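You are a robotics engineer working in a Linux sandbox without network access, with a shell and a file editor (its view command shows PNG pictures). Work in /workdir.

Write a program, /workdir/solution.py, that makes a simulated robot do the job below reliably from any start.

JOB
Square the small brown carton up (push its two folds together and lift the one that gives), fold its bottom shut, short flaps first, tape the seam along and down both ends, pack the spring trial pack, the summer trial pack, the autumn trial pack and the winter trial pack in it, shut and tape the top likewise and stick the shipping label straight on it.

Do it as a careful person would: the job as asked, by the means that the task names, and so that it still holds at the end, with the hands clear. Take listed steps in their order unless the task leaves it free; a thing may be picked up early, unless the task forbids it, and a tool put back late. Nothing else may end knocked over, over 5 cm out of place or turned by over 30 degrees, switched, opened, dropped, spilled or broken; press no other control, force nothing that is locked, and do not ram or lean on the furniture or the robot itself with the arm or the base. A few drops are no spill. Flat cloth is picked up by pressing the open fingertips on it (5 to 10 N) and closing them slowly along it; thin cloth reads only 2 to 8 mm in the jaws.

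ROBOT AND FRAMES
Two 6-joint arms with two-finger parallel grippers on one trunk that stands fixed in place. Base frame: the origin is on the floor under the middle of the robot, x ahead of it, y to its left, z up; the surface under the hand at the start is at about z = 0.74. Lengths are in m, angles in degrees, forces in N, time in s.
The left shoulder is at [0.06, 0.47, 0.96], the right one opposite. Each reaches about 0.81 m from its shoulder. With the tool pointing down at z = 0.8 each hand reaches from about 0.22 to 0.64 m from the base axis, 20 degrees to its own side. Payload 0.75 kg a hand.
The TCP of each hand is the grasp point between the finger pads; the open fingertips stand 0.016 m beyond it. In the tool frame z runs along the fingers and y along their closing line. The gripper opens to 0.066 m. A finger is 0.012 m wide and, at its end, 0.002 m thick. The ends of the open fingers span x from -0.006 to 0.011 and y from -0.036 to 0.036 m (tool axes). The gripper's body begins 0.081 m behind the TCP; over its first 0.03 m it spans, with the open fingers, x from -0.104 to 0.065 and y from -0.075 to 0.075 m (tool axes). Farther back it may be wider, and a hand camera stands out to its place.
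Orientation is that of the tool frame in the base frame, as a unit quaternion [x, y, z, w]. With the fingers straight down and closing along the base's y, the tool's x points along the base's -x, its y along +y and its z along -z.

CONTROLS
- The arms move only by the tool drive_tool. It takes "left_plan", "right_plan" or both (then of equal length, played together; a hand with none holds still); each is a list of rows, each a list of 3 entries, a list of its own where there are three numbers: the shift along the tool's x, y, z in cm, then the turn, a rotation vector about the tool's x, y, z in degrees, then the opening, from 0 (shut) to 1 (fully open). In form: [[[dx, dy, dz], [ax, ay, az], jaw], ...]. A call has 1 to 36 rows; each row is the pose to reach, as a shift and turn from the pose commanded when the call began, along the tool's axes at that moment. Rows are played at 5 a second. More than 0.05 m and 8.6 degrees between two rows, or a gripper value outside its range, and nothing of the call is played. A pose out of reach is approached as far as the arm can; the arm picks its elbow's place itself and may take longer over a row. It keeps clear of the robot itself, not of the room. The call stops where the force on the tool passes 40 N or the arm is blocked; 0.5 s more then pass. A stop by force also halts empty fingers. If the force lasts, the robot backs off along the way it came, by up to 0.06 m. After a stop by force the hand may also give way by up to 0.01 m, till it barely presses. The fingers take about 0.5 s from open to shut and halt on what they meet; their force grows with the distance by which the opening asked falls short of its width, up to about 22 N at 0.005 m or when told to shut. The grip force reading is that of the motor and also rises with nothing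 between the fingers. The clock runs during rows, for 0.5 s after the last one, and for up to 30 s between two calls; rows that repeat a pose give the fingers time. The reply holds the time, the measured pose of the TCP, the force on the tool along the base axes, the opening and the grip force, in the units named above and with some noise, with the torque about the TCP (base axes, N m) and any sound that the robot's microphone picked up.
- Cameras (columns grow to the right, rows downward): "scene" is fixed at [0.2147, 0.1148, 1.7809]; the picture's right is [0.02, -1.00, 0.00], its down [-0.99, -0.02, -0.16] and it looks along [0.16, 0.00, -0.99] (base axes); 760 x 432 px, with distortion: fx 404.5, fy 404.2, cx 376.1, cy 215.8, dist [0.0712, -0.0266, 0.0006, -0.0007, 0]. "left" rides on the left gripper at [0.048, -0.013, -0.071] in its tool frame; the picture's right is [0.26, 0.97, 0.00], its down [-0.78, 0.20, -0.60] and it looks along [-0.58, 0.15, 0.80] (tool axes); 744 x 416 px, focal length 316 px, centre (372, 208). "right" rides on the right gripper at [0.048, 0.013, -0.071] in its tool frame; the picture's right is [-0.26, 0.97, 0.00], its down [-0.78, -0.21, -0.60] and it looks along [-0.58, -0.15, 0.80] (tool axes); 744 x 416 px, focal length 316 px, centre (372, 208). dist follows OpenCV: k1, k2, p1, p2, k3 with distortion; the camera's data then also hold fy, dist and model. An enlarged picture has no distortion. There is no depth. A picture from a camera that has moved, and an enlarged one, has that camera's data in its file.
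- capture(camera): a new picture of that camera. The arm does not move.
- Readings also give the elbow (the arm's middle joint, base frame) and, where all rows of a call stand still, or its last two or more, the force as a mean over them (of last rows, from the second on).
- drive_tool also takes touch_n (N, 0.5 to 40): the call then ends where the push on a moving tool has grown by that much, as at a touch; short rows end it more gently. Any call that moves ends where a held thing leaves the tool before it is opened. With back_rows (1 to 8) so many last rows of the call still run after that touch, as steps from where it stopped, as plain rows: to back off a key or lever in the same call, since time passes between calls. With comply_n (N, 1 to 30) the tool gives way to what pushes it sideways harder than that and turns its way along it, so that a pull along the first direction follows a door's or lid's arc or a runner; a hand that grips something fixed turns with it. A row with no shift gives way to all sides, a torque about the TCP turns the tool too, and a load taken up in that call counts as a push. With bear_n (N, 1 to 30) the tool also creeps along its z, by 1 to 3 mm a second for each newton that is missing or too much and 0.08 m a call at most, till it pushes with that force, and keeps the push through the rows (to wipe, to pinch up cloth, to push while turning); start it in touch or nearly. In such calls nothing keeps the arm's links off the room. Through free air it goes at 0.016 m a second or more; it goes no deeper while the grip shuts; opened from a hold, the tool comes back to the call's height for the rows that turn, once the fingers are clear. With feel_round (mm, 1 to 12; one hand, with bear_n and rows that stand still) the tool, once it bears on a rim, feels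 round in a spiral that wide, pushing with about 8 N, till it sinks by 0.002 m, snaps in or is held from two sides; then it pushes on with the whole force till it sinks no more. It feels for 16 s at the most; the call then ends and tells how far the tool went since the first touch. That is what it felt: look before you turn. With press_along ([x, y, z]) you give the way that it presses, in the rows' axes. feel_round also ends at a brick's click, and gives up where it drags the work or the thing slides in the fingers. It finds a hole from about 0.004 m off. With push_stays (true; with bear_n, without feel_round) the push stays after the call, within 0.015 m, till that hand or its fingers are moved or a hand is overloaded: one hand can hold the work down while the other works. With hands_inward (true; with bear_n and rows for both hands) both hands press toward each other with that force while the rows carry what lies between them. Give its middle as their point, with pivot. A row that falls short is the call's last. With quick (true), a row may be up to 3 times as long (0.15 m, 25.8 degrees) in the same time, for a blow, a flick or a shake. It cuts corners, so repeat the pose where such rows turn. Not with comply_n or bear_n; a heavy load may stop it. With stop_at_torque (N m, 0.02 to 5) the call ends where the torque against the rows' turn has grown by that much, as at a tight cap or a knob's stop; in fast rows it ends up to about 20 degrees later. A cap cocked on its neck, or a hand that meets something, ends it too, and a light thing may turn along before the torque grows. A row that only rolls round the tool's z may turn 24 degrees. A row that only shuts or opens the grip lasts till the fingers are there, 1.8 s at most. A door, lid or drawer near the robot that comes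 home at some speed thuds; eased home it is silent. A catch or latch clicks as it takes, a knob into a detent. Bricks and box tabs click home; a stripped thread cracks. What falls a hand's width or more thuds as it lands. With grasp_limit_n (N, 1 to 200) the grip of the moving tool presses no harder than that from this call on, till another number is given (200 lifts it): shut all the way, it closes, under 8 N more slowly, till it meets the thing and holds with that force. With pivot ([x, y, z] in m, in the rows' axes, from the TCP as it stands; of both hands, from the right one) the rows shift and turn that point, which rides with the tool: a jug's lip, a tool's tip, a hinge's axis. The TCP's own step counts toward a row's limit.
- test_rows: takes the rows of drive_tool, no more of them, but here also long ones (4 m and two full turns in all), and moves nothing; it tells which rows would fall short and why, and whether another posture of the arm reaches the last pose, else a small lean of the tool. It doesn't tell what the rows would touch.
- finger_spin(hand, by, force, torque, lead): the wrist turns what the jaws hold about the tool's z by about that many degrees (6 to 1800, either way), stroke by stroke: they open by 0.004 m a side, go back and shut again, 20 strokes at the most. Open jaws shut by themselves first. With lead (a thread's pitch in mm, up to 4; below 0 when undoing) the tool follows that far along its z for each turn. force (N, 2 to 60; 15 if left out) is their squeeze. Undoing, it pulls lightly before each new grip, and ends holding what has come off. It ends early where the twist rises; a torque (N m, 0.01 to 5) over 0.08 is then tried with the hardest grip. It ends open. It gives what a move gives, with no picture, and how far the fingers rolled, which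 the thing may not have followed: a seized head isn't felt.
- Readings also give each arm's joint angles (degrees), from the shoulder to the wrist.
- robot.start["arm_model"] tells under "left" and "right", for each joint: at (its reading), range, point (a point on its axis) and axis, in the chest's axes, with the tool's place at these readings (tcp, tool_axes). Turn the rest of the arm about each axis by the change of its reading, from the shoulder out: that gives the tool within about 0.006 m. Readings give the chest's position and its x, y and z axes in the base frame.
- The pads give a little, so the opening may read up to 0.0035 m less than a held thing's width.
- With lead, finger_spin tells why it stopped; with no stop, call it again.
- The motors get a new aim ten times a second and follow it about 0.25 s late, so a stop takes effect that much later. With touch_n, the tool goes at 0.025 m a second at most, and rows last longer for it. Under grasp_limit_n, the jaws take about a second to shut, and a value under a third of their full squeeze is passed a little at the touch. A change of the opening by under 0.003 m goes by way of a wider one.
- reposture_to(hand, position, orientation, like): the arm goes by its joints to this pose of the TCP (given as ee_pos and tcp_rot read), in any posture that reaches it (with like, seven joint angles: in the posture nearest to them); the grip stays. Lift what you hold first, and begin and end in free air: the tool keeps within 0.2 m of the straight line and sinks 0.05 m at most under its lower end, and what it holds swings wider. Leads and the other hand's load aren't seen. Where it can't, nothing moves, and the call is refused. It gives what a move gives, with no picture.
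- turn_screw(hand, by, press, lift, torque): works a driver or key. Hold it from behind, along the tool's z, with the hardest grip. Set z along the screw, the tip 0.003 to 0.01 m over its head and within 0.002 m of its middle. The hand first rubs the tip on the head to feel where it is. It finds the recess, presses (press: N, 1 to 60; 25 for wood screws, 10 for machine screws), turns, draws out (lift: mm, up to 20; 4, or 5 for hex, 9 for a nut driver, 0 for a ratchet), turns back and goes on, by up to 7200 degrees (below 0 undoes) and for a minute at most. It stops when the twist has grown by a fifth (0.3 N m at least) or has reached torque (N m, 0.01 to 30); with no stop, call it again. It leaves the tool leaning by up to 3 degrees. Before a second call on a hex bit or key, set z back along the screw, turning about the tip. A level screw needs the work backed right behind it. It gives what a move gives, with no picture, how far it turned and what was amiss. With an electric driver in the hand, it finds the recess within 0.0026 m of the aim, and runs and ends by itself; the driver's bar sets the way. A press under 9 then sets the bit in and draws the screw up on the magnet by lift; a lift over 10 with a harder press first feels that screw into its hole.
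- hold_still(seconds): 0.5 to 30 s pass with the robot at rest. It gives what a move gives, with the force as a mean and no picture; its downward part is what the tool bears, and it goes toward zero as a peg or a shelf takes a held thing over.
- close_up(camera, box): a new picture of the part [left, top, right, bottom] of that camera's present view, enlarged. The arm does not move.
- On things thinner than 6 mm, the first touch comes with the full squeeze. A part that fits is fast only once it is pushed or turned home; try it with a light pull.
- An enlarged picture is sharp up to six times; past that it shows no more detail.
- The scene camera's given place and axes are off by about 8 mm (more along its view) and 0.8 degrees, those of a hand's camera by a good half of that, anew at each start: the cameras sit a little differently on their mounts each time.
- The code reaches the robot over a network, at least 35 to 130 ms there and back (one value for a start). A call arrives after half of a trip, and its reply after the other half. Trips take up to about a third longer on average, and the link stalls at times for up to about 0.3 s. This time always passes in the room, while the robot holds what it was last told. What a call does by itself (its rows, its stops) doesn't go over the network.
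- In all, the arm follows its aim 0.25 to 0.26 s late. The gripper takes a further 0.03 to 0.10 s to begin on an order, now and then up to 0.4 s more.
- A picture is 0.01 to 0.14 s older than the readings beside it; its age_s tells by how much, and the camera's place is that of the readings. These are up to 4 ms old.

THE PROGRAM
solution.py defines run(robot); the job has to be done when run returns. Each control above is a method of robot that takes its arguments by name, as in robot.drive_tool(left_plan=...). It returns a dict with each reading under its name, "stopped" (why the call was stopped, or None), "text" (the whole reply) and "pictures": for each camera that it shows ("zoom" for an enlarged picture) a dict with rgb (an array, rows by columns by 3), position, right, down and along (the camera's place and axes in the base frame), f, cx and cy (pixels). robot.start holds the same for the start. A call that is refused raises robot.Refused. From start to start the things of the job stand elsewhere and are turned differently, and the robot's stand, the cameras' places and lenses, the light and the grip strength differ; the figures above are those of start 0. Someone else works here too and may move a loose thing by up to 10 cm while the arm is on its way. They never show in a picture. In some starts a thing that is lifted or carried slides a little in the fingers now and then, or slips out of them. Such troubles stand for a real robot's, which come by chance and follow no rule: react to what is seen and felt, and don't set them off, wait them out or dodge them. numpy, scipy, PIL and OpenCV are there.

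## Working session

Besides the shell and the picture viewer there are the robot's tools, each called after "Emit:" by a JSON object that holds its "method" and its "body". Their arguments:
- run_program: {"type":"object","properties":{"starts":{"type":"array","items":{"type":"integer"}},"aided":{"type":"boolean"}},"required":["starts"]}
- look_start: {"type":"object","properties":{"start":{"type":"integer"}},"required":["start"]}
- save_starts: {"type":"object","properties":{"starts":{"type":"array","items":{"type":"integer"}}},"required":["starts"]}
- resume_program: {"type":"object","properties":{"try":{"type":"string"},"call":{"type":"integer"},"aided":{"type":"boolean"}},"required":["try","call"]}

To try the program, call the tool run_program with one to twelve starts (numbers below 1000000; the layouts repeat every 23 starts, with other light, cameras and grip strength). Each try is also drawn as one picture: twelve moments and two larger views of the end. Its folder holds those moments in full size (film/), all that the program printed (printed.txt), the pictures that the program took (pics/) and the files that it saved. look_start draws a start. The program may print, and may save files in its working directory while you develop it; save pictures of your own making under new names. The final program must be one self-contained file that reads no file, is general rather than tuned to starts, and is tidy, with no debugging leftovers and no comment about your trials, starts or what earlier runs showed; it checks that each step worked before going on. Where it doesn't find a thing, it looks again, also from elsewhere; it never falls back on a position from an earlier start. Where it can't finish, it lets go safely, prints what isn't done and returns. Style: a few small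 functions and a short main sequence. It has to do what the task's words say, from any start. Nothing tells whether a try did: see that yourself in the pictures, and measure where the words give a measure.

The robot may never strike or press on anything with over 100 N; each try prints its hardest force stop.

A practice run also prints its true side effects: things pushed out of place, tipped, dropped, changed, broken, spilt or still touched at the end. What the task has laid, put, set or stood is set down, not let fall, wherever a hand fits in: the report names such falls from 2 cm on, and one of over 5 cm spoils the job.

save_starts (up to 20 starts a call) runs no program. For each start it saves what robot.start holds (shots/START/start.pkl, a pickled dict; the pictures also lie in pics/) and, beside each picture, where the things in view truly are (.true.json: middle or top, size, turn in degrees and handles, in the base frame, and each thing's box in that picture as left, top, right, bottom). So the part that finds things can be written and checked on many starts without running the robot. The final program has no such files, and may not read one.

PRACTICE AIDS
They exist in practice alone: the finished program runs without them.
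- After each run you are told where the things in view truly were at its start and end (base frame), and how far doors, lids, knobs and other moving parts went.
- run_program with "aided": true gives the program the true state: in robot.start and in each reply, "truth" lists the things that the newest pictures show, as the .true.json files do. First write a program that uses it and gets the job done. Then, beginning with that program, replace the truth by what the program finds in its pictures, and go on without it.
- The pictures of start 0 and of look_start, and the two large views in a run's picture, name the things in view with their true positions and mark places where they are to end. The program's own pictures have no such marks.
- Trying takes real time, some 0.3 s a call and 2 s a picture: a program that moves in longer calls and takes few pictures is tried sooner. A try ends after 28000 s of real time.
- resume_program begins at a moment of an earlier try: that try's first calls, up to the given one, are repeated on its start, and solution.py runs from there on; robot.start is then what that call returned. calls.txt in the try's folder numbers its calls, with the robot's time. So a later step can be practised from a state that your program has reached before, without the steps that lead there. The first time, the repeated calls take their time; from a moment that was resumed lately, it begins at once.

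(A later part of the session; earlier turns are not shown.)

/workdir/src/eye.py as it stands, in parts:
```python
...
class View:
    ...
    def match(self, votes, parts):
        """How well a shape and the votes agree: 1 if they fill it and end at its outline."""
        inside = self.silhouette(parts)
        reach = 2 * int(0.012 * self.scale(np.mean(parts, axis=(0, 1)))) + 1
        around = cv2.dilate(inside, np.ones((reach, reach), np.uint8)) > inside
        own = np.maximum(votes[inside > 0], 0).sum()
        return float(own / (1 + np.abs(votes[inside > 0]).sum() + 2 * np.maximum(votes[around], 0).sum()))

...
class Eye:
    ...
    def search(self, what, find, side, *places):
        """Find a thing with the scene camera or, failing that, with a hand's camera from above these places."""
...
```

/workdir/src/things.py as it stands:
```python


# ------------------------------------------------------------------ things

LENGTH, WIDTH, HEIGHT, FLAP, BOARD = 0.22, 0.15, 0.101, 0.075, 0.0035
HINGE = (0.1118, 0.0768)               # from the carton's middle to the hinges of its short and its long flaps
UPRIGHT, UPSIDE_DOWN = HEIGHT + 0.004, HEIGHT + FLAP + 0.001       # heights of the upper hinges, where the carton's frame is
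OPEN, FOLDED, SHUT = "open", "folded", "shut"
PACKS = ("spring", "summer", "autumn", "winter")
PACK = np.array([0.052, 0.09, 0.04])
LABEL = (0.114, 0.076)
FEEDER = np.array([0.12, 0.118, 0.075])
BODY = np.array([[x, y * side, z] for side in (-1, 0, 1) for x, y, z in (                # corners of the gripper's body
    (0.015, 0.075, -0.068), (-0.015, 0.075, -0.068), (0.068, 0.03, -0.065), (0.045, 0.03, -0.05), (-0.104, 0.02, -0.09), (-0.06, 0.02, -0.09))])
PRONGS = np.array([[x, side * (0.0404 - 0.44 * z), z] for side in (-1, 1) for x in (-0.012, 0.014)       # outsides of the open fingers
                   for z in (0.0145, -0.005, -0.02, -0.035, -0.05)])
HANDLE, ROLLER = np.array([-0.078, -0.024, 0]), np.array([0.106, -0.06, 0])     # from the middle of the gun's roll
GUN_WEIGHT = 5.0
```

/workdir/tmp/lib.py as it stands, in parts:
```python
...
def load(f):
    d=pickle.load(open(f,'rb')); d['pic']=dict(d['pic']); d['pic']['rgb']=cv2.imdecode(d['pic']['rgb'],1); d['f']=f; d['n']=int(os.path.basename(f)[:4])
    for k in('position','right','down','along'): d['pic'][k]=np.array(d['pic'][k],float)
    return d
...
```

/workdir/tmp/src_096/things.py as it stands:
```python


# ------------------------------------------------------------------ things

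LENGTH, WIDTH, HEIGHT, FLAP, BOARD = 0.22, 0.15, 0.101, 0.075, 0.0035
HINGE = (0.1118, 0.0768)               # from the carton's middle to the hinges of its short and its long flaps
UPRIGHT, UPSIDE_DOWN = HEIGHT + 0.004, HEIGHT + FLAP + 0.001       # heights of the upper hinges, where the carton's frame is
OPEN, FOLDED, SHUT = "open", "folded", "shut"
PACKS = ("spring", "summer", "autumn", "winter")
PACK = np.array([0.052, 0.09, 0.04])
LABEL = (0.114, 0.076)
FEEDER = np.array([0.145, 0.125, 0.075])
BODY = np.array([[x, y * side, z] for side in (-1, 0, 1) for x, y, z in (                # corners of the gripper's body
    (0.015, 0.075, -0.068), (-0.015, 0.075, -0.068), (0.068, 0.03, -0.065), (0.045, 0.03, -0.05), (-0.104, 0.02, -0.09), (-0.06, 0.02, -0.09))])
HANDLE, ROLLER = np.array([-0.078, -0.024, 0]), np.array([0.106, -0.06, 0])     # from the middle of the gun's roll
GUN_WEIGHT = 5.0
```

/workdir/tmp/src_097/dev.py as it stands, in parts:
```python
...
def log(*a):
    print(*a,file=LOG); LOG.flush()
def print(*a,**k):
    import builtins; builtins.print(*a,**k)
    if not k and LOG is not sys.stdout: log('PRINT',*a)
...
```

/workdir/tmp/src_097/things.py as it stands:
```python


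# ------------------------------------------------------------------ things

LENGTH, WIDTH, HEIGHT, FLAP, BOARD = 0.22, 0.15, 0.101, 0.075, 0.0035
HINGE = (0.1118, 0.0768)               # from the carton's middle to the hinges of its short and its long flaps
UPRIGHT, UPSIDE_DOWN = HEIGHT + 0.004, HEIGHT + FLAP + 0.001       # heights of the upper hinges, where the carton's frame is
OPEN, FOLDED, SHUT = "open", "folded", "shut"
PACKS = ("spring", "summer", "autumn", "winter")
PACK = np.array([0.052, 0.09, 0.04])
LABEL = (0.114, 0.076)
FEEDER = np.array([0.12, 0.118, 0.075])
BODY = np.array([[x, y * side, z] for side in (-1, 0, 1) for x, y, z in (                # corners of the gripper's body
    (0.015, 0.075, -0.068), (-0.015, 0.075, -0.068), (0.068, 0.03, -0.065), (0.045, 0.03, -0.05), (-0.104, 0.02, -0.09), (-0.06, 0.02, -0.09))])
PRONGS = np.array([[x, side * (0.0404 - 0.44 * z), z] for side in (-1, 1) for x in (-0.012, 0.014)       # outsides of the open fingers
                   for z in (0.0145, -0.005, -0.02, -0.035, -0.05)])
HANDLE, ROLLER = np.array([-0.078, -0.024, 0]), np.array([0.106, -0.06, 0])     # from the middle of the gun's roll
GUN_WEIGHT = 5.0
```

```bash
cd /workdir; awk '/== 16 taping/,/== 17 /' runs/098_start255/log.txt | cut -c1-170 | head -60; echo ......; awk '/== 16 taping/,/== 17 /' runs/098_start262/log.txt | cut -c1-170 | head -36
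```

```text
== 16 taping the top call 548 t 898.4
  box #549 folded 0.334 0.032 -86 f[38 38] true [36, 38, 86, 86] w90 t90 err (2 2 1.0) m0.95 0.5s
  box #551 folded 0.334 0.033 -86 f[38 37] true [36, 38, 86, 86] w90 t90 err (2 3 0.6) m0.95 0.6s
  box #558 folded 0.372 -0.142 -47 f[37 38] true [36, 37, 86, 86] w90 t90 err (2 2 0.0) m0.93 0.6s
  box #560 folded 0.372 -0.141 -47 f[53 37] true [36, 37, 86, 86] w90 t90 err (2 3 -0.3) m0.91 0.6s
    pressed #565 0.370 -0.144 -47 [90, 90, 90, 90] [-1  0 16] [ 4  1 15] 
  box #571 shut 0.369 -0.139 -47 f[88 88] true [90, 90, 90, 90] w90 t90 err (-1 4 -0.0) m0.98 0.5s
   astride 0 5
  gun #573 0.451 -0.451 16 err (4 3 0.9) m0.96 0.9s
  stays 0.88 [-0.0001  0.0036  1.446 ]
    grasp [0.0048 0.0005 0.0003] 0.0219
   #585 read [96 -8 24]  F [ 2  5 -4] 
   #586 read [98 -6 28]  F [ 0 -3 -7] 
  held_gun #587 swing 9.4 lat 20 true 20 tilt -7 m0.93 0.5s
   #588 read [100 -5 32]  F [-1 -5 -6] 
   #589 read [100 -3 29]  F [ 0 -5 -6] 
  held_gun #590 swing 9.7 lat -3 true -5 tilt -2 m0.94 0.4s
   #591 read [162 -1 36]  F [-4 -5 -6] 
   #592 read [155 -2 -19]  F [-3 -4 -4] 
   #593 read [144 1 -50]  F [ 1  0 -4] 
   #594 read [143 0 -54]  F [ 1  0 -2] 
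   #595 want [125 0 -56] err [ 3 3 17] read [107 -3 -60]  F [12  4 -5] RIP 1
   #596 want [125 0 -49] err [ 4 3 19] read [ 98 -3 -48]  F [ 8  1 -8] 
   #597 want [125 0 -42] err [4 1 8] read [ 97 -1 -30]  F [ 6  1 -8] 
   #598 want [125 0 -36] err [4 0 4] read [ 97 0 -19]  F [ 7  0 -9] 
   #599 want [125 0 -29] err [4 0 1] read [ 97 0 -10]  F [ 6  2 -8] 
   #600 want [125 0 -22] err [ 4 -1 1] read [97 1 -2]  F [ 7  2 -8] 
   #601 want [125 0 -16] err [ 4 -1 0] read [97 1 5]  F [ 8  2 -8] 
   #602 want [125 0 -9] err [ 4 -1 0] read [97 1 11]  F [ 7  0 -8] 
   #603 want [125 0 -2] err [ 4 -1 -1] read [97 1 19]  F [ 6  1 -7] 
   #604 read [133 1 19]  F [ 4  5 -3] 
  #605 drive_tool:  | heard: snap, rip
   #605 read [95 4 25]  F [ 0  5 -2] RIP 2
   #606 read [100 -1 25]  F [ 1  4 -4] 
  held_gun #607 swing 7.1 lat -11 true -13 tilt 1 m0.95 0.5s
   #608 read [99 -6 26]  F [ 0 -1 -5] 
   #609 read [100 0 34]  F [-1 -6 -5] 
  held_gun #610 swing 7.6 lat 0 true -1 tilt -1 m0.91 0.4s
   #611 read [101 0 31]  F [ 0 -4 -6] 
   #612 want [100 3 14] err [ -3 -5 -10] read [103 8 20]  F [-1  1 11] 
   #613 want [90 3 14] err [-11 -3 -7] read [102 6 17]  F [3 2 8] 
   #614 want [80 3 14] err [-3 0 -4] read [84 3 16]  F [3 4 7] RIP 3
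   #615 want [71 3 14] err [ 1 2 -2] read [70 1 15]  F [1 1 4] RIP 4
   #616 want [61 3 14] err [-3 3 -1] read [64 0 14]  F [1 1 4] 
   #617 want [51 3 14] err [ 2 4 -1] read [50 -1 14]  F [ 1 -2  2] RIP 5
   #618 want [41 3 14] err [-1 2 0] read [42 1 14]  F [ 1 -3  4] 
   #619 want [32 3 14] err [0 0 0] read [32 3 14]  F [ 1 -1  5] RIP 6
   #620 want [22 3 14] err [-1 1 0] read [23 2 14]  F [ 2 -3  5] 
   #621 want [12 3 14] err [-2 1 0] read [14 2 14]  F [ 2 -4  6] RIP 7
    half #629 0.370 -0.145 -47 [90, 90, 90, 90] [ 2 -1 16] [ 0 -2  5] roller [ 0.008 -0.003  0.011] phi -11 read [0.013 0.003 0.013]
   #630 want [ 4 3 14] err [-2 -1 0] read [ 6 4 13]  F [ 1 -3  6] 
   #631 want [-6 3 14] err [0 0 0] read [-6 3 14]  F [ 2 -2  5] RIP 8
   #632 want [-16 3 14] err [-1 0 0] read [-15 3 13]  F [ 2 -3  6] RIP 9
   #633 want [-27 3 14] err [-1 0 0] read [-26 3 13]  F [ 2 -3  5] 
   #634 want [-37 3 14] err [0 0 0] read [-36 3 13]  F [ 2 -3  5] RIP 10
   #635 want [-47 3 14] err [-1 -2 0] read [-46 5 13]  F [ 2 -3  7] 
   #636 want [-57 3 14] err [1 0 0] read [-58 3 13]  F [ 2 -4  6] RIP 11
   #637 want [-67 3 14] err [-2 -1 0] read [-65 4 13]  F [ 3 -4  7] 
   #638 want [-78 3 14] err [-1 -1 0] read [-77 4 14]  F [ 3 -3  6] RIP 12
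   #639 want [-88 3 14] err [0 0 0] read [-88 3 13]  F [ 2 -3  7] 
......
== 16 taping the top call 497 t 842.1
  box #498 folded 0.360 0.041 -92 f[42 40] true [39, 38, 87, 87] w89 t90 err (-1 2 -0.2) m0.95 0.6s
  box #500 folded 0.360 0.041 -92 f[41 40] true [39, 38, 87, 87] w89 t90 err (-1 2 -0.1) m0.95 0.6s
  box #507 folded 0.386 -0.134 -47 f[46 39] true [39, 38, 87, 87] w89 t90 err (0 2 0.7) m0.93 0.5s
  box #509 folded 0.388 -0.135 -48 f[48 40] true [39, 38, 87, 87] w89 t90 err (2 1 -0.0) m0.94 0.6s
    pressed #513 0.386 -0.136 -48 [90, 90, 90, 90] [-6  7 17] [ 4  1 16] 
  box #518 shut 0.385 -0.132 -48 f[84 88] true [90, 90, 90, 90] w89 t90 err (-1 5 -0.3) m0.97 0.6s
   astride 3 13
  gun #520 0.551 -0.425 21 err (2 2 1.7) m0.91 0.9s
  stays 0.95 [-0.0037  0.0064  1.3985]
    grasp [ 0.004   0.0011 -0.0002] 0.0221
   #532 read [96 -8 21]  F [ 1  6 -4] 
   #533 read [97 -6 27]  F [ 0  0 -6] 
  held_gun #534 swing -2.2 lat -13 true -10 tilt 5 m0.98 0.4s
   #535 read [99 -3 27]  F [ 1  5 -3] 
  held_gun #536 swing -1.9 lat -3 true -2 tilt 1 m0.98 0.4s
   #537 read [162 -5 39]  F [-3 -4 -5] 
   #538 read [155 -5 -16]  F [-4 -3 -4] 
   #539 read [144 -2 -47]  F [ 0  0 -2] 
   #540 read [142 0 -53]  F [-1  0 -2] 
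   #541 want [125 0 -56] err [ 3 5 20] read [105 -5 -61]  F [11  4 -6] RIP 1
   #542 want [125 0 -49] err [ 4 5 18] read [100 -5 -48]  F [ 8  2 -8] 
  #543 drive_tool:  | heard: rip, snap, rip
   #543 want [125 0 -42] err [4 3 8] read [ 99 -3 -32]  F [ 7  1 -7] RIP 3
   #544 want [125 0 -36] err [4 0 4] read [ 99 0 -20]  F [ 6  1 -9] RIP 4
   #545 want [125 0 -29] err [ 4 -1 1] read [ 99 1 -11]  F [ 8  2 -7] 
   #546 want [125 0 -22] err [ 4 -1 1] read [99 1 -4]  F [ 7  2 -8] 
   #547 want [125 0 -16] err [ 4 -1 0] read [99 1 4]  F [ 7  2 -8] RIP 5
   #548 want [125 0 -9] err [ 4 -1 1] read [98 1 10]  F [ 8  3 -7] 
   #549 want [125 0 -2] err [ 4 -3 -2] read [95 3 22]  F [ 6  2 -4] RIP 6
   #550 read [135 0 19]  F [ 4  5 -5] 
   #551 read [96 -2 21]  F [ 0  6 -4] 
   #552 read [99 -4 22]  F [ 0  1 -7] 
  held_gun #553 swing -0.2 lat 0 true 0 tilt -0 m0.98 0.4s
   #554 read [100 -4 26]  F [ 1 -1 -6] 
   #555 want [100 3 14] err [-2 4 -2] read [102 -1 14]  F [0 0 5] 
```

```bash
cd /workdir; cat > tmp/grip.py <<'E'
__name__='x'
exec(open('/workdir/tmp/lib.py').read())
seen={}
for r in sorted(glob.glob('runs/09*_*')+glob.glob('runs/08[6-9]*_*')):
    st=r.split('start')[-1]
    if st in seen: continue
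    best=0
    fs=sorted(glob.glob(r+'/ck/[0-9]*.pkl'))
    for f in fs[::3]:
        try: la=pickle.load(open(f,'rb'))[0]['last']
        except Exception: continue
        if 0.019<la['right_gripper_width']<0.027: best=max(best,la['right_finger_force'])
    if best>10: seen[st]=best
print(sorted((round(v),k) for k,v in seen.items()))
E
python3 tmp/grip.py; cat d.sh; ./d.sh "
g=dry()
for z in (0.845,0.917):
  for x in (0.38,0.43):
    B=place(x,-0.13,-44,z); r=Roller(g,B)
    for pitch in (30,40,45,50,55):
        out=[]
        for p in ([0.155,0,-0.02],[0.141,0,-0.056],[0.10,0,-0.056],[0.1,0,0.02]):
            T=r.pose(np.array(p),pitch); q=joints('right',T,EASY); out.append('%s m%.0f low%.3f'%(q.round(0).astype(int) if q is not None else None,margin(q),lowest(T)))
        print(z,x,pitch,*out[1:])
"
```

```text
[(21, '242'), (22, '255'), (25, '241'), (27, '262'), (27, '263'), (27, '4'), (28, '259'), (28, '264'), (29, '258'), (30, '230'), (30, '237'), (31, '247'), (31, '256'), (32, '234'), (33, '10'), (33, '239'), (34, '1'), (34, '11'), (34, '16'), (34, '21'), (34, '231'), (34, '232'), (34, '233'), (34, '235'), (34, '236'), (34, '238'), (34, '244'), (34, '246'), (34, '252'), (34, '253'), (34, '254'), (34, '257'), (34, '260'), (34, '261')]
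#!/bin/bash
cd /workdir; cat src/core.py src/things.py src/rig.py $(ls src/eye.py 2>/dev/null) src/job.py src/dev.py > tmp/dry.py; echo "$1" >> tmp/dry.py; python3 tmp/dry.py
0.845 0.38 30 [  1  29  88  60  60 -64] m41 low0.917 [  4  24  96  63  56 -65] m46 low0.917 [  4  18  90  56  62 -53] m52 low0.993
0.845 0.38 40 [ -3  38  80  63  69 -61] m32 low0.889 [  0  33  90  66  64 -64] m37 low0.889 [  0  26  85  62  69 -53] m44 low0.965
0.845 0.38 45 [ -4  43  76  65  73 -59] m27 low0.870 [ -1  37  86  68  68 -62] m33 low0.870 [ -1  30  82  64  73 -52] m40 low0.946
0.845 0.38 50 [ -6  48  71  66  76 -57] m22 low0.849 [ -3  42  82  69  72 -61] m28 low0.849 [ -3  35  80  66  76 -51] m35 low0.925
0.845 0.38 55 [ -7  52  67  68  80 -54] m18 low0.827 [ -4  47  79  71  76 -59] m23 low0.827 [ -4  39  77  69  79 -50] m31 low0.903
0.845 0.43 30 [  0  38  72  57  64 -57] m32 low0.917 [  4  33  82  59  59 -59] m37 low0.917 [  4  28  75  54  66 -48] m42 low0.993
0.845 0.43 40 [ -3  48  61  60  73 -52] m22 low0.889 [  0  42  73  63  68 -56] m28 low0.889 [  0  36  68  60  73 -46] m34 low0.965
0.845 0.43 45 [ -4  53  55  62  77 -49] m17 low0.870 [ -1  46  69  65  72 -54] m24 low0.870 [ -1  40  65  62  76 -45] m30 low0.946
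0.845 0.43 50 [ -5  59  49  64  81 -46] m11 low0.849 [ -2  51  64  67  75 -52] m19 low0.849 [ -2  45  61  65  79 -43] m25 low0.925
0.845 0.43 55 [ -6  65  41  67  85 -42] m5 low0.827 [ -3  56  59  69  79 -49] m14 low0.827 [ -3  49  57  67  82 -41] m21 low0.903
0.917 0.38 30 [  1  24  82  55  66 -53] m46 low0.989 [  4  19  90  57  62 -53] m51 low0.989 [  4  15  80  52  69 -42] m55 low1.065
0.917 0.38 40 [ -3  32  76  60  74 -51] m38 low0.961 [  0  27  85  62  69 -53] m43 low0.961 [  0  22  77  58  75 -42] m48 low1.037
0.917 0.38 45 [ -4  37  72  62  77 -50] m33 low0.942 [ -1  31  83  64  72 -53] m39 low0.942 [ -1  26  75  61  78 -41] m44 low1.018
0.917 0.38 50 [ -6  41  69  65  80 -48] m29 low0.921 [ -3  35  80  67  76 -52] m35 low0.921 [ -3  30  74  64  81 -41] m40 low0.997
0.917 0.38 55 [ -7  45  66  67  83 -46] m25 low0.899 [ -4  39  78  69  79 -51] m31 low0.899 [ -4  33  72  67  83 -40] m37 low0.975
0.917 0.43 30 [  0  34  65  53  70 -47] m36 low0.989 [  4  28  75  54  65 -48] m42 low0.989 [  4  26  64  50  73 -37] m44 low1.065
0.917 0.43 40 [ -3  43  55  58  78 -43] m27 low0.961 [  0  36  68  60  73 -47] m34 low0.961 [  0  34  58  57  79 -35] m36 low1.037
0.917 0.43 45 [ -4  48  50  61  82 -41] m22 low0.942 [ -1  41  65  62  76 -45] m29 low0.942 [ -1  38  56  60  82 -34] m32 low1.018
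0.917 0.43 50 [ -5  54  45  63  85 -38] m16 low0.921 [ -2  45  61  65  79 -44] m25 low0.921 [ -2  41  53  63  84 -33] m29 low0.997
0.917 0.43 55 [ -6  59  39  66  88 -34] m11 low0.899 [ -3  50  58  67  82 -42] m20 low0.899 [ -3  45  51  66  86 -31] m25 low0.975
```

```bash
cd /workdir; ls runs/098_start255/pics | sed -n 1,400p | tr '\n' ' ' | cut -c1-1500; cat tmp/pics.py; sed -n 180,215p runs/098_start255/log.txt | cut -c1-200; sed -n 196,245p runs/098_start254/log.txt | cut -c1-200
```

```text
000_left.json 000_left.png 000_right.json 000_right.png 000_scene.json 000_scene.png 001_scene.json 001_scene.png 005_zoom.json 005_zoom.png 007_zoom.json 007_zoom.png 010_zoom.json 010_zoom.png 012_zoom.json 012_zoom.png 014_zoom.json 014_zoom.png 017_zoom.json 017_zoom.png 019_zoom.json 019_zoom.png 022_zoom.json 022_zoom.png 024_zoom.json 024_zoom.png 030_zoom.json 030_zoom.png 033_zoom.json 033_zoom.png 035_zoom.json 035_zoom.png 037_zoom.json 037_zoom.png 040_zoom.json 040_zoom.png 042_zoom.json 042_zoom.png 045_zoom.json 045_zoom.png 047_zoom.json 047_zoom.png 050_zoom.json 050_zoom.png 053_scene.json 053_scene.png 054_scene.json 054_scene.png 055_zoom.json 055_zoom.png 057_left.json 057_left.png 060_zoom.json 060_zoom.png 062_right.json 062_right.png 064_scene.json 064_scene.png 065_zoom.json 065_zoom.png 066_scene.json 066_scene.png 067_scene.json 067_scene.png 068_zoom.json 068_zoom.png 071_left.json 071_left.png 087_scene.json 087_scene.png 088_zoom.json 088_zoom.png 089_scene.json 089_scene.png 090_scene.json 090_scene.png 091_zoom.json 091_zoom.png 094_left.json 094_left.png 108_scene.json 108_scene.png 109_zoom.json 109_zoom.png 110_scene.json 110_scene.png 111_scene.json 111_scene.png 112_zoom.json 112_zoom.png 113_scene.json 113_scene.png 114_scene.json 114_scene.png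 115_zoom.json 115_zoom.png 118_left.json 118_left.png 134_scene.json 134_scene.png 135_zoom.json 135_zoom.png 136_scene.json 136_scene.png 137_zoom.json 137_zoom.png 139_zoom.json 139_zoom.png 158_
exec(open('/workdir/tmp/lib.py').read())
# pics.py cols width run:n,n ...
ims=[]
for a in sys.argv[3:]:
    r,ns=a.split(':'); r=r.replace('_','_start')
    for n in ns.split(','):
        f=glob.glob('runs/%s/data/%04d_*'%(r,int(n)))
        if not f: print('none',r,n); continue
        im=load(f[0])['pic']['rgb'].copy(); cv2.putText(im,'%s #%s'%(r[9:],n),(4,24),0,.8,(255,255,0),2); ims.append(im)
montage(ims,int(sys.argv[1]),int(sys.argv[2]))
  stays 0.98 [-0.0004  0.0016 -0.6261]
  inside spring 0.00274
  in_carton #403 spring True at [ 0.062  0.003 -0.078] tilt 0 m0.92 0.2s
== 12 packing the summer pack call 403 t 672.6
  box #404 open 0.335 0.035 -88 f[ -3 -23] true [-1, -23, 1, 0] w90 t90 err (3 2 -0.2) m0.95 0.7s
  pack #407 summer 0.550 0.400 120  err (-2 4 -0.2) tilt 0 m0.92 0.7s
  stays 0.96 [-0.0014  0.0021  0.2986]
PRINT pack: a finger has come down on the summer pack
  box #420 open 0.335 0.035 -88 f[ -3 -22] true [-1, -23, 1, 0] w90 t90 err (3 2 -0.1) m0.95 0.5s
  pack #423 summer 0.633 0.385 120  err (-2 5 0.5) tilt 0 m0.91 0.6s
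  stays 0.92 [ 0.0004 -0.0054  0.4782]
  LIMIT left -99.0 [0.6145 0.374  1.    ] [  10.   52.   22.    0.  105. -140.]
  #432 drive_tool:  | left hand out of reach, approached as far as the arm can: row 4 (row 4: the arm is stretched; short by 0.012 m and 0.0 degrees)
PRINT pack: a pose is out of reach
  LIMIT left -99.0 [0.6152 0.3741 1.0008] [  10.   59.   14.    1.  111. -143.]
  #435 drive_tool:  | left hand out of reach, approached as far as the arm can: row 1 (row 1: the arm is stretched; short by 0.007 m and 0.0 degrees)
  LIMIT left -99.0 [0.6152 0.3741 1.03  ] [  10.   59.   13.    1.  111. -143.]
  #436 drive_tool:  | left hand out of reach, approached as far as the arm can: row 1 (row 1: the arm is stretched; short by 0.008 m and 0.0 degrees)
  inside summer 1.2e-05
  inside summer 4e-06
  in_carton #443 summer False at [-0.339  0.313 -0.085] tilt 0 m0.91 0.4s
  box #444 open 0.335 0.035 -88 f[ -4 -22] true [-1, -23, 1, 0] w90 t90 err (3 2 0.2) m0.95 0.6s
  pack #447 summer 0.631 0.388 122  err (-1 5 -0.5) tilt 0 m0.91 0.7s
  stays 0.9 [ 0.0004 -0.0089  0.1232]
  #455 drive_tool: stopped in row 9 (left hand): the held thing left the tool; the commanded pose is now the  | 
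PRINT pack: the summer pack has slipped out of the fingers
  LIMIT left -99.0 [0.6107 0.3769 1.03  ] [  10.   53.   25.    0.  104. -141.]
  #458 drive_tool:  | left hand out of reach, approached as far as the arm can: row 5 (row 5: the arm is stretched; short by 0.012 m and 0.0 degrees)
  box #462 open 0.335 0.035 -88 f[ -4 -22] true [-1, -23, 1, 0] w90 t90 err (4 2 -0.0) m0.95 0.5s
  pack #465 summer 0.617 0.384 130  err (-1 5 0.2) tilt 0 m0.90 0.7s
  stays 0.9 [ 0.0003 -0.0052  0.3791]
  inside summer 0.0026999999999999997
  in_carton #483 summer True at [-0.051  0.009 -0.078] tilt 0 m0.90 0.1s
== 13 packing the autumn pack call 483 t 789.6
  box #484 open 0.335 0.035 -88 f[ -4 -22] true [-1, -23, 1, 0] w90 t90 err (3 2 -0.2) m0.90 0.5s
  pack #487 autumn 0.436 0.352 128  err (-1 4 -0.7) tilt 0 m0.90 1.4s
  stays 0.87 [-0.0014  0.0019  1.3467]
  inside autumn 0.0018479999999999998
  in_carton #454 autumn True at [ 0.06   0.011 -0.038] tilt 0 m0.89 0.1s
== 14 packing the winter pack call 454 t 809.8
  box #455 open 0.358 0.031 -85 f[  3 -23] true [-1, -21, 1, 0] w90 t90 err (-4 -0 -0.4) m0.92 0.6s
  pack #458 winter 0.593 0.319 89  err (2 -4 -1.0) tilt 0 m0.84 1.5s
  stays 0.73 [-0.0013  0.0029  2.2957]
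  LIMIT left -99.0 [0.6146 0.3187 1.    ] [ 15.  55.  24.   1. 101.  13.]
  #469 drive_tool:  | left hand out of reach, approached as far as the arm can: row 2 (row 2: the arm is stretched; short by 0.008 m and 0.0 degrees)
  LIMIT left -99.0 [0.6143 0.3187 0.9776] [ 14.  60.  15.   2. 107.  12.]
  LIMIT left -99.0 [0.6142 0.3185 1.0001] [ 14.  60.  15.   2. 107.  12.]
  #470 drive_tool:  | left hand out of reach, approached as far as the arm can: row 1 (row 1: the arm is stretched; short by 0.01 m and 0.0 degrees)
PRINT pack: a pose is out of reach
  #472 drive_tool:  | heard: thud
  LIMIT left -99.0 [0.6136 0.3161 0.9688] [ 14.  56.  26.   2. 101.  12.]
  #473 drive_tool:  | left hand out of reach, approached as far as the arm can: row 3 (row 3: the arm is stretched; short by 0.01 m and 0.0 degrees)
  LIMIT left -99.0 [0.6135 0.3166 0.959 ] [ 14.  58.  15.   2. 108.  12.]
  LIMIT left -99.0 [0.6137 0.3166 0.969 ] [ 14.  58.  15.   2. 108.  12.]
  #474 drive_tool:  | left hand out of reach, approached as far as the arm can: row 1 (row 1: the arm is stretched; short by 0.007 m and 1.0 degrees)
  LIMIT left -99.0 [0.6136 0.3161 1.03  ] [ 14.  59.  14.   2. 109.  12.]
  #475 drive_tool:  | left hand out of reach, approached as far as the arm can: row 1 (row 1: the arm is stretched; short by 0.009 m and 0.0 degrees)
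  inside winter 0.0
  inside winter 0.0
  in_carton #482 winter False at [-0.269  0.245 -0.085] tilt 0 m0.84 0.5s
  box #483 open 0.358 0.031 -86 f[  3 -23] true [-1, -21, 1, 0] w90 t90 err (-4 -1 -0.7) m0.92 0.9s
  pack #486 winter 0.585 0.318 90  err (2 -3 -0.2) tilt 0 m0.84 1.4s
  stays 0.74 [-0.0017  0.0027  1.4461]
  LIMIT left -99.0 [0.6066 0.3175 1.    ] [15. 50. 33.  1. 97. 14.]
  #494 drive_tool:  | left hand out of reach, approached as far as the arm can: row 3 (row 3: the arm is stretched; short by 0.003 m and 0.0 degrees)
  LIMIT left -99.0 [0.6067 0.3178 1.0001] [ 15.  57.  16.   1. 109.  13.]
  #495 drive_tool:  | left hand out of reach, approached as far as the arm can: row 1 (row 1: the arm is stretched; short by 0.01 m and 0.0 degrees)
PRINT pack: a pose is out of reach
  #497 drive_tool:  | heard: thud
  LIMIT left -99.0 [0.6051 0.3176 0.9923] [ 15.  56.  20.   1. 108.  13.]
  #498 drive_tool:  | left hand out of reach, approached as far as the arm can: row 1 (row 1: the arm is stretched; short by 0.004 m and 0.0 degrees)
  LIMIT left -99.0 [0.6051 0.3176 1.03  ] [ 15.  58.  14.   1. 111.  13.]
  #499 drive_tool:  | left hand out of reach, approached as far as the arm can: row 1 (row 1: the arm is stretched; short by 0.009 m and 0.0 degrees)
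  inside winter 0.0
  inside winter 0.0
  in_carton #506 winter False at [-0.271  0.241 -0.085] tilt 0 m0.84 0.4s
  box #507 open 0.358 0.032 -86 f[  3 -23] true [-1, -21, 1, 0] w90 t90 err (-4 0 -0.6) m0.92 0.5s
  pack #510 winter 0.580 0.319 91  err (1 -4 0.1) tilt 0 m0.84 1.5s
  stays 0.68 [-0.0017  0.0125  3.7102]
  LIMIT left -99.0 [0.6024 0.3197 1.    ] [ 15.  51.  26.   0. 103.  16.]
  #520 drive_tool:  | left hand out of reach, approached as far as the arm can: row 4 (row 4: the arm is stretched; short by 0.011 m and 0.0 degrees)
  LIMIT left -99.0 [0.5948 0.2948 0.9842] [ 14.  56.  15.   1. 110.  14.]
  inside winter 0.002204
  in_carton #527 winter True at [-0.065  0.008 -0.038] tilt 0 m0.84 0.1s
== 15 folding the top call 527 t 912.4
  box #528 open 0.359 0.032 -86 f[  3 -23] true [-1, -21, 0, 0] w90 t90 err (-4 -0 -0.6) m0.88 0.6s
```

```bash
cd /workdir; python3 - <<'E'
__name__='x'
exec(open('/workdir/tmp/lib.py').read())
for n in list(range(468,474))+list(range(494,499)):
    la=pickle.load(open('runs/098_start254/ck/%d.pkl'%n,'rb'))[0]['last']
    print(n,la['left_ee_pos'],la['left_ft_force'],la['left_gripper_width'],la['stopped'])
for r,ns in (('255',range(408,416)),('255',range(431,435))):
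  for n in ns:
    la=pickle.load(open('runs/098_start%s/ck/%d.pkl'%(r,n),'rb'))[0]['last']
    print(n,la['left_ee_pos'],la['left_ft_force'],la['left_gripper_width'],la['stopped'])
E
grep -n -B6 -A4 "come down\|not between" runs/098_start2{59,60,62}/log.txt | cut -c1-170; grep -c thud runs/098*/log.txt
```

```text
468 [0.6119, 0.3223, 0.8862] [0.9, -0.2, -3.9] 0.0512 None
469 [0.6147, 0.3214, 0.9438] [-3.7, 1.1, -2.5] 0.0512 None
470 [0.614, 0.3218, 0.9438] [1.7, -1.1, -1.9] 0.0512 None
471 [0.612, 0.3221, 0.9213] [9.8, -2.8, -0.6] 0.0512 stopped in row 4 (left hand): the force on the tool changed by as much as was asked; the commanded pose now lies on the row's line, as far along as the tool got
472 [0.6106, 0.3234, 0.9235] [2.7, -1.1, -1.2] 0.0662 None
473 [0.61, 0.3242, 0.9553] [-2.7, 0.2, 0.0] 0.0662 None
494 [0.6059, 0.3233, 0.9673] [-2.3, 0.7, -0.8] 0.0513 None
495 [0.6032, 0.3242, 0.9759] [-3.3, 0.8, -1.8] 0.0513 None
496 [0.6028, 0.324, 0.9448] [8.1, -2.1, 0.0] 0.0513 stopped in row 4 (left hand): the force on the tool changed by as much as was asked; the commanded pose now lies on the row's line, as far along as the tool got
497 [0.6014, 0.3252, 0.956] [-7.5, 1.5, -1.4] 0.066 None
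498 [0.6014, 0.3251, 0.9615] [-3.9, 0.7, -1.1] 0.066 None
408 [0.5688, 0.4067, 0.9041] [-4.5, 0.8, -0.4] 0.0656 None
409 [0.5732, 0.4055, 0.8589] [-0.5, -0.2, 2.0] 0.0656 None
410 [0.5732, 0.4055, 0.8589] [-0.5, -0.2, 2.0] 0.0656 None
411 [0.5698, 0.4068, 0.8215] [-0.8, 0.0, 2.4] 0.0656 None
412 [0.5692, 0.4088, 0.8175] [-1.2, 0.1, 2.3] 0.0656 None
413 [0.5734, 0.4092, 0.7959] [-3.1, -0.4, 1.2] 0.0656 stopped in row 10 (left hand): the force on the tool changed by as much as was asked; the commanded pose now lies on the row's line, as far along as the tool got
414 [0.5763, 0.408, 0.7964] [-4.7, 1.0, 1.0] 0.0656 None
415 [0.5726, 0.4081, 0.8333] [0.9, 0.4, -2.7] 0.0656 None
431 [0.6097, 0.3713, 0.8766] [3.4, -0.9, -4.8] 0.0515 None
432 [0.6148, 0.3709, 0.9761] [-1.7, 0.2, -1.1] 0.0515 None
433 [0.614, 0.3709, 0.9485] [-5.7, 1.1, -3.5] 0.0515 stopped in row 4 (left hand): the force on the tool changed by as much as was asked; the commanded pose now lies on the row's line, as far along as the tool got
434 [0.6139, 0.371, 0.9552] [-2.3, -0.2, 0.2] 0.0656 None
runs/098_start259/log.txt-178-   pull 6 47 [-7.  1.  5.] [ 8.  6. -1.]
runs/098_start259/log.txt-179-  box #396 open 0.340 0.035 -87 f[ -3 -19] true [-1, -20, 1, 0] w90 t90 err (4 0 0.5) m0.96 0.6s
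runs/098_start259/log.txt-180-== 11 packing the spring pack call 396 t 670.9
runs/098_start259/log.txt-181-  box #397 open 0.340 0.033 -87 f[ -3 -19] true [-1, -20, 1, 0] w90 t90 err (4 -2 0.7) m0.95 0.5s
runs/098_start259/log.txt-182-  pack #400 spring 0.291 0.340 60  err (2 1 -0.2) tilt 0 m0.93 0.7s
runs/098_start259/log.txt-183-  stays 0.9 [-0.0022  0.0071  1.9622]
runs/098_start259/log.txt:184:PRINT pack: a finger has come down on the spring pack
runs/098_start259/log.txt-185-  box #413 open 0.340 0.033 -88 f[ -4 -19] true [-1, -20, 1, 0] w90 t90 err (4 -1 0.5) m0.95 0.6s
runs/098_start259/log.txt-186-  pack #416 spring 0.274 0.290 61  err (1 2 -0.1) tilt 0 m0.92 0.7s
runs/098_start259/log.txt-187-  stays 0.9 [-0.0016  0.0078  1.2487]
runs/098_start259/log.txt-188-  inside spring 0.002732
--
runs/098_start260/log.txt-181-  inside summer 0.0025
runs/098_start260/log.txt-182-  in_carton #412 summer True at [-0.063  0.015 -0.078] tilt 0 m0.92 0.1s
runs/098_start260/log.txt-183-== 13 packing the autumn pack call 412 t 705.0
runs/098_start260/log.txt-184-  box #413 open 0.336 0.036 -89 f[ -4 -24] true [-1, -24, 1, 0] w90 t90 err (-1 2 -1.4) m0.92 0.5s
runs/098_start260/log.txt-185-  pack #416 autumn 0.447 0.319 62  err (-0 -3 -0.4) tilt 0 m0.92 0.6s
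runs/098_start260/log.txt-186-  stays 0.95 [-0.0025  0.005  -1.5619]
runs/098_start260/log.txt:187:PRINT pack: the autumn pack is not between the fingers
runs/098_start260/log.txt-188-  box #430 open 0.336 0.036 -89 f[ -4 -23] true [-1, -24, 1, 0] w90 t90 err (-1 2 -1.4) m0.92 0.5s
runs/098_start260/log.txt-189-  pack #433 autumn 0.361 0.326 61  err (-1 -2 -0.4) tilt 0 m0.91 0.7s
runs/098_start260/log.txt-190-  stays 0.94 [-0.0036  0.005   0.214 ]
runs/098_start260/log.txt-191-  inside autumn 0.0023639999999999998
--
runs/098_start262/log.txt-180-  inside spring 0.003224
runs/098_start262/log.txt-181-  in_carton #390 spring True at [ 0.056  0.01  -0.078] tilt 0 m0.91 0.1s
runs/098_start262/log.txt-182-== 12 packing the summer pack call 390 t 663.6
runs/098_start262/log.txt-183-  box #391 open 0.357 0.041 -91 f[ -6 -22] true [-1, -24, 1, 0] w89 t90 err (1 4 0.3) m0.95 0.6s
runs/098_start262/log.txt-184-  pack #394 summer 0.551 0.424 91  err (-2 6 0.8) tilt 0 m0.91 0.7s
runs/098_start262/log.txt-185-  stays 0.88 [-0.0067 -0.0014 -2.7   ]
runs/098_start262/log.txt:186:PRINT pack: a finger has come down on the summer pack
runs/098_start262/log.txt-187-  box #409 open 0.357 0.041 -91 f[ -5 -22] true [-1, -24, 1, 0] w89 t90 err (1 3 0.1) m0.95 0.6s
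runs/098_start262/log.txt-188-  pack #412 summer 0.617 0.393 91  err (-1 6 0.8) tilt 0 m0.91 0.7s
runs/098_start262/log.txt-189-  stays 0.86 [-0.006   0.0016 -4.083 ]
runs/098_start262/log.txt-190-  inside summer 0.002724
runs/098_start253/log.txt:0
runs/098_start254/log.txt:2
runs/098_start255/log.txt:0
runs/098_start256/log.txt:0
runs/098_start257/log.txt:0
runs/098_start258/log.txt:0
runs/098_start259/log.txt:0
runs/098_start260/log.txt:0
runs/098_start261/log.txt:0
runs/098_start262/log.txt:0
runs/098_start263/log.txt:0
runs/098_start264/log.txt:0
```

```bash
cd /workdir; python3 - <<'E'
import re,glob
for r in sorted(glob.glob('runs/098_*')):
    out=''; state=None
    for l in open(r+'/log.txt'):
        m=re.match(r'   #(\d+) (want \[ *(-?\d+) +(-?\d+) +(-?\d+)\])?',l)
        if 'snap' in l and state=='wall': out+='s'
        if m:
            if m.group(3)=='125':
                if state!='wall': out+='\n   R '
                state='wall'; out+= (re.search(r'RIP (\d+)',l).group(1) if 'RIP' in l else '.')
            elif m.group(3)=='-125':
                if state!='far': out+='  L '
                state='far'; out+= 'r' if 'RIP' in l else '.'
            elif m.group(3): state='top'
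            elif state=='wall': out+=('+' if 'RIP' in l else '_')
            elif state=='far': out+=('+' if 'RIP' in l else '_')
        if l.startswith('  wall'): out+=' '+l.split()[2]
    print(r[14:],out)
E
```

```text
253 
   R 1..2.3.4.______  L rr....r.r_____ ############################.... ############################....______
   R 1.s2..3.4._____  L r..r..rr._____ ######################.......... ################################
254 
   R ..1.2..3.______  L rr...r..r_____ ############################.... ##########################......_______
   R 1.2s34.5.6_____  L r.....rr._____ ################################ ################################
255 
   R ....1..2.+____  L r.....r.._____ ############################.... #################...............________
   R 1........_s+____  L r.....r.r_____ #######################......... #####.....................######________
   R 1........___s_____2........____s___  L r.....rr._____ ..######################........ ####......................######________
   R 1........___s_____2........___s___  L r........_____ ..######################........ #####..............#############
256 
   R ..12..3.4____  L r......r._____ ############################.... ########################........_______
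   R 1.s34..5.6_____  L r.....rr._____ #########################....... ################################
257 
   R ...12.3..+____  L r......r._____ #########################....... ##########################......_______
   R 1.s34..5.6_____  L r......rr_____ ##########################...... ################################
258 
   R ...1..2.3___  L r.....r.._____ ##########################...... ############################...._______
   R 1.2s3..4.5_____  L r.....rr.+____ ########################........ ################################
259 
   R ..12..3.4_____  L r......r._____ .#############################.. ########################........________
   R 1.2s34.5..+____  L r.....rr.+____ .....######################..... ################################
260 
   R ..1.2..3.___  L r.r.r...r_____ ###########################..... ##########################......________
   R 1.2s3.4.5.____  L r.....rr._____ ######################.......... ################################
261 
   R ..1.2.3.4____  L r.....r.._____ ########################........ ###########################....._______
   R 12s3..4..5______  L r.....rr._____ ##############################.. ################################
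262 
   R ...12.3..+____  L r.....r.._____ #########################....... #####################..........._______
   R 1.s34..5.6____  L r.....rr.+____ #####################........... ################################
263 
   R ...1.2.3.____  L r.....r.._____ #########################....... #########################.......________
   R 1.2s34..5.______  L r....r..r+____ #####################........... ################################
264 
   R ...1.2.3.___  L r......r.____________
   R ...12..3.___  L r.r..r..r_____ #############################... ###########################.....________
   R 1.2s3.4.5.______  L r.....rr._____ #############################... ################################
```

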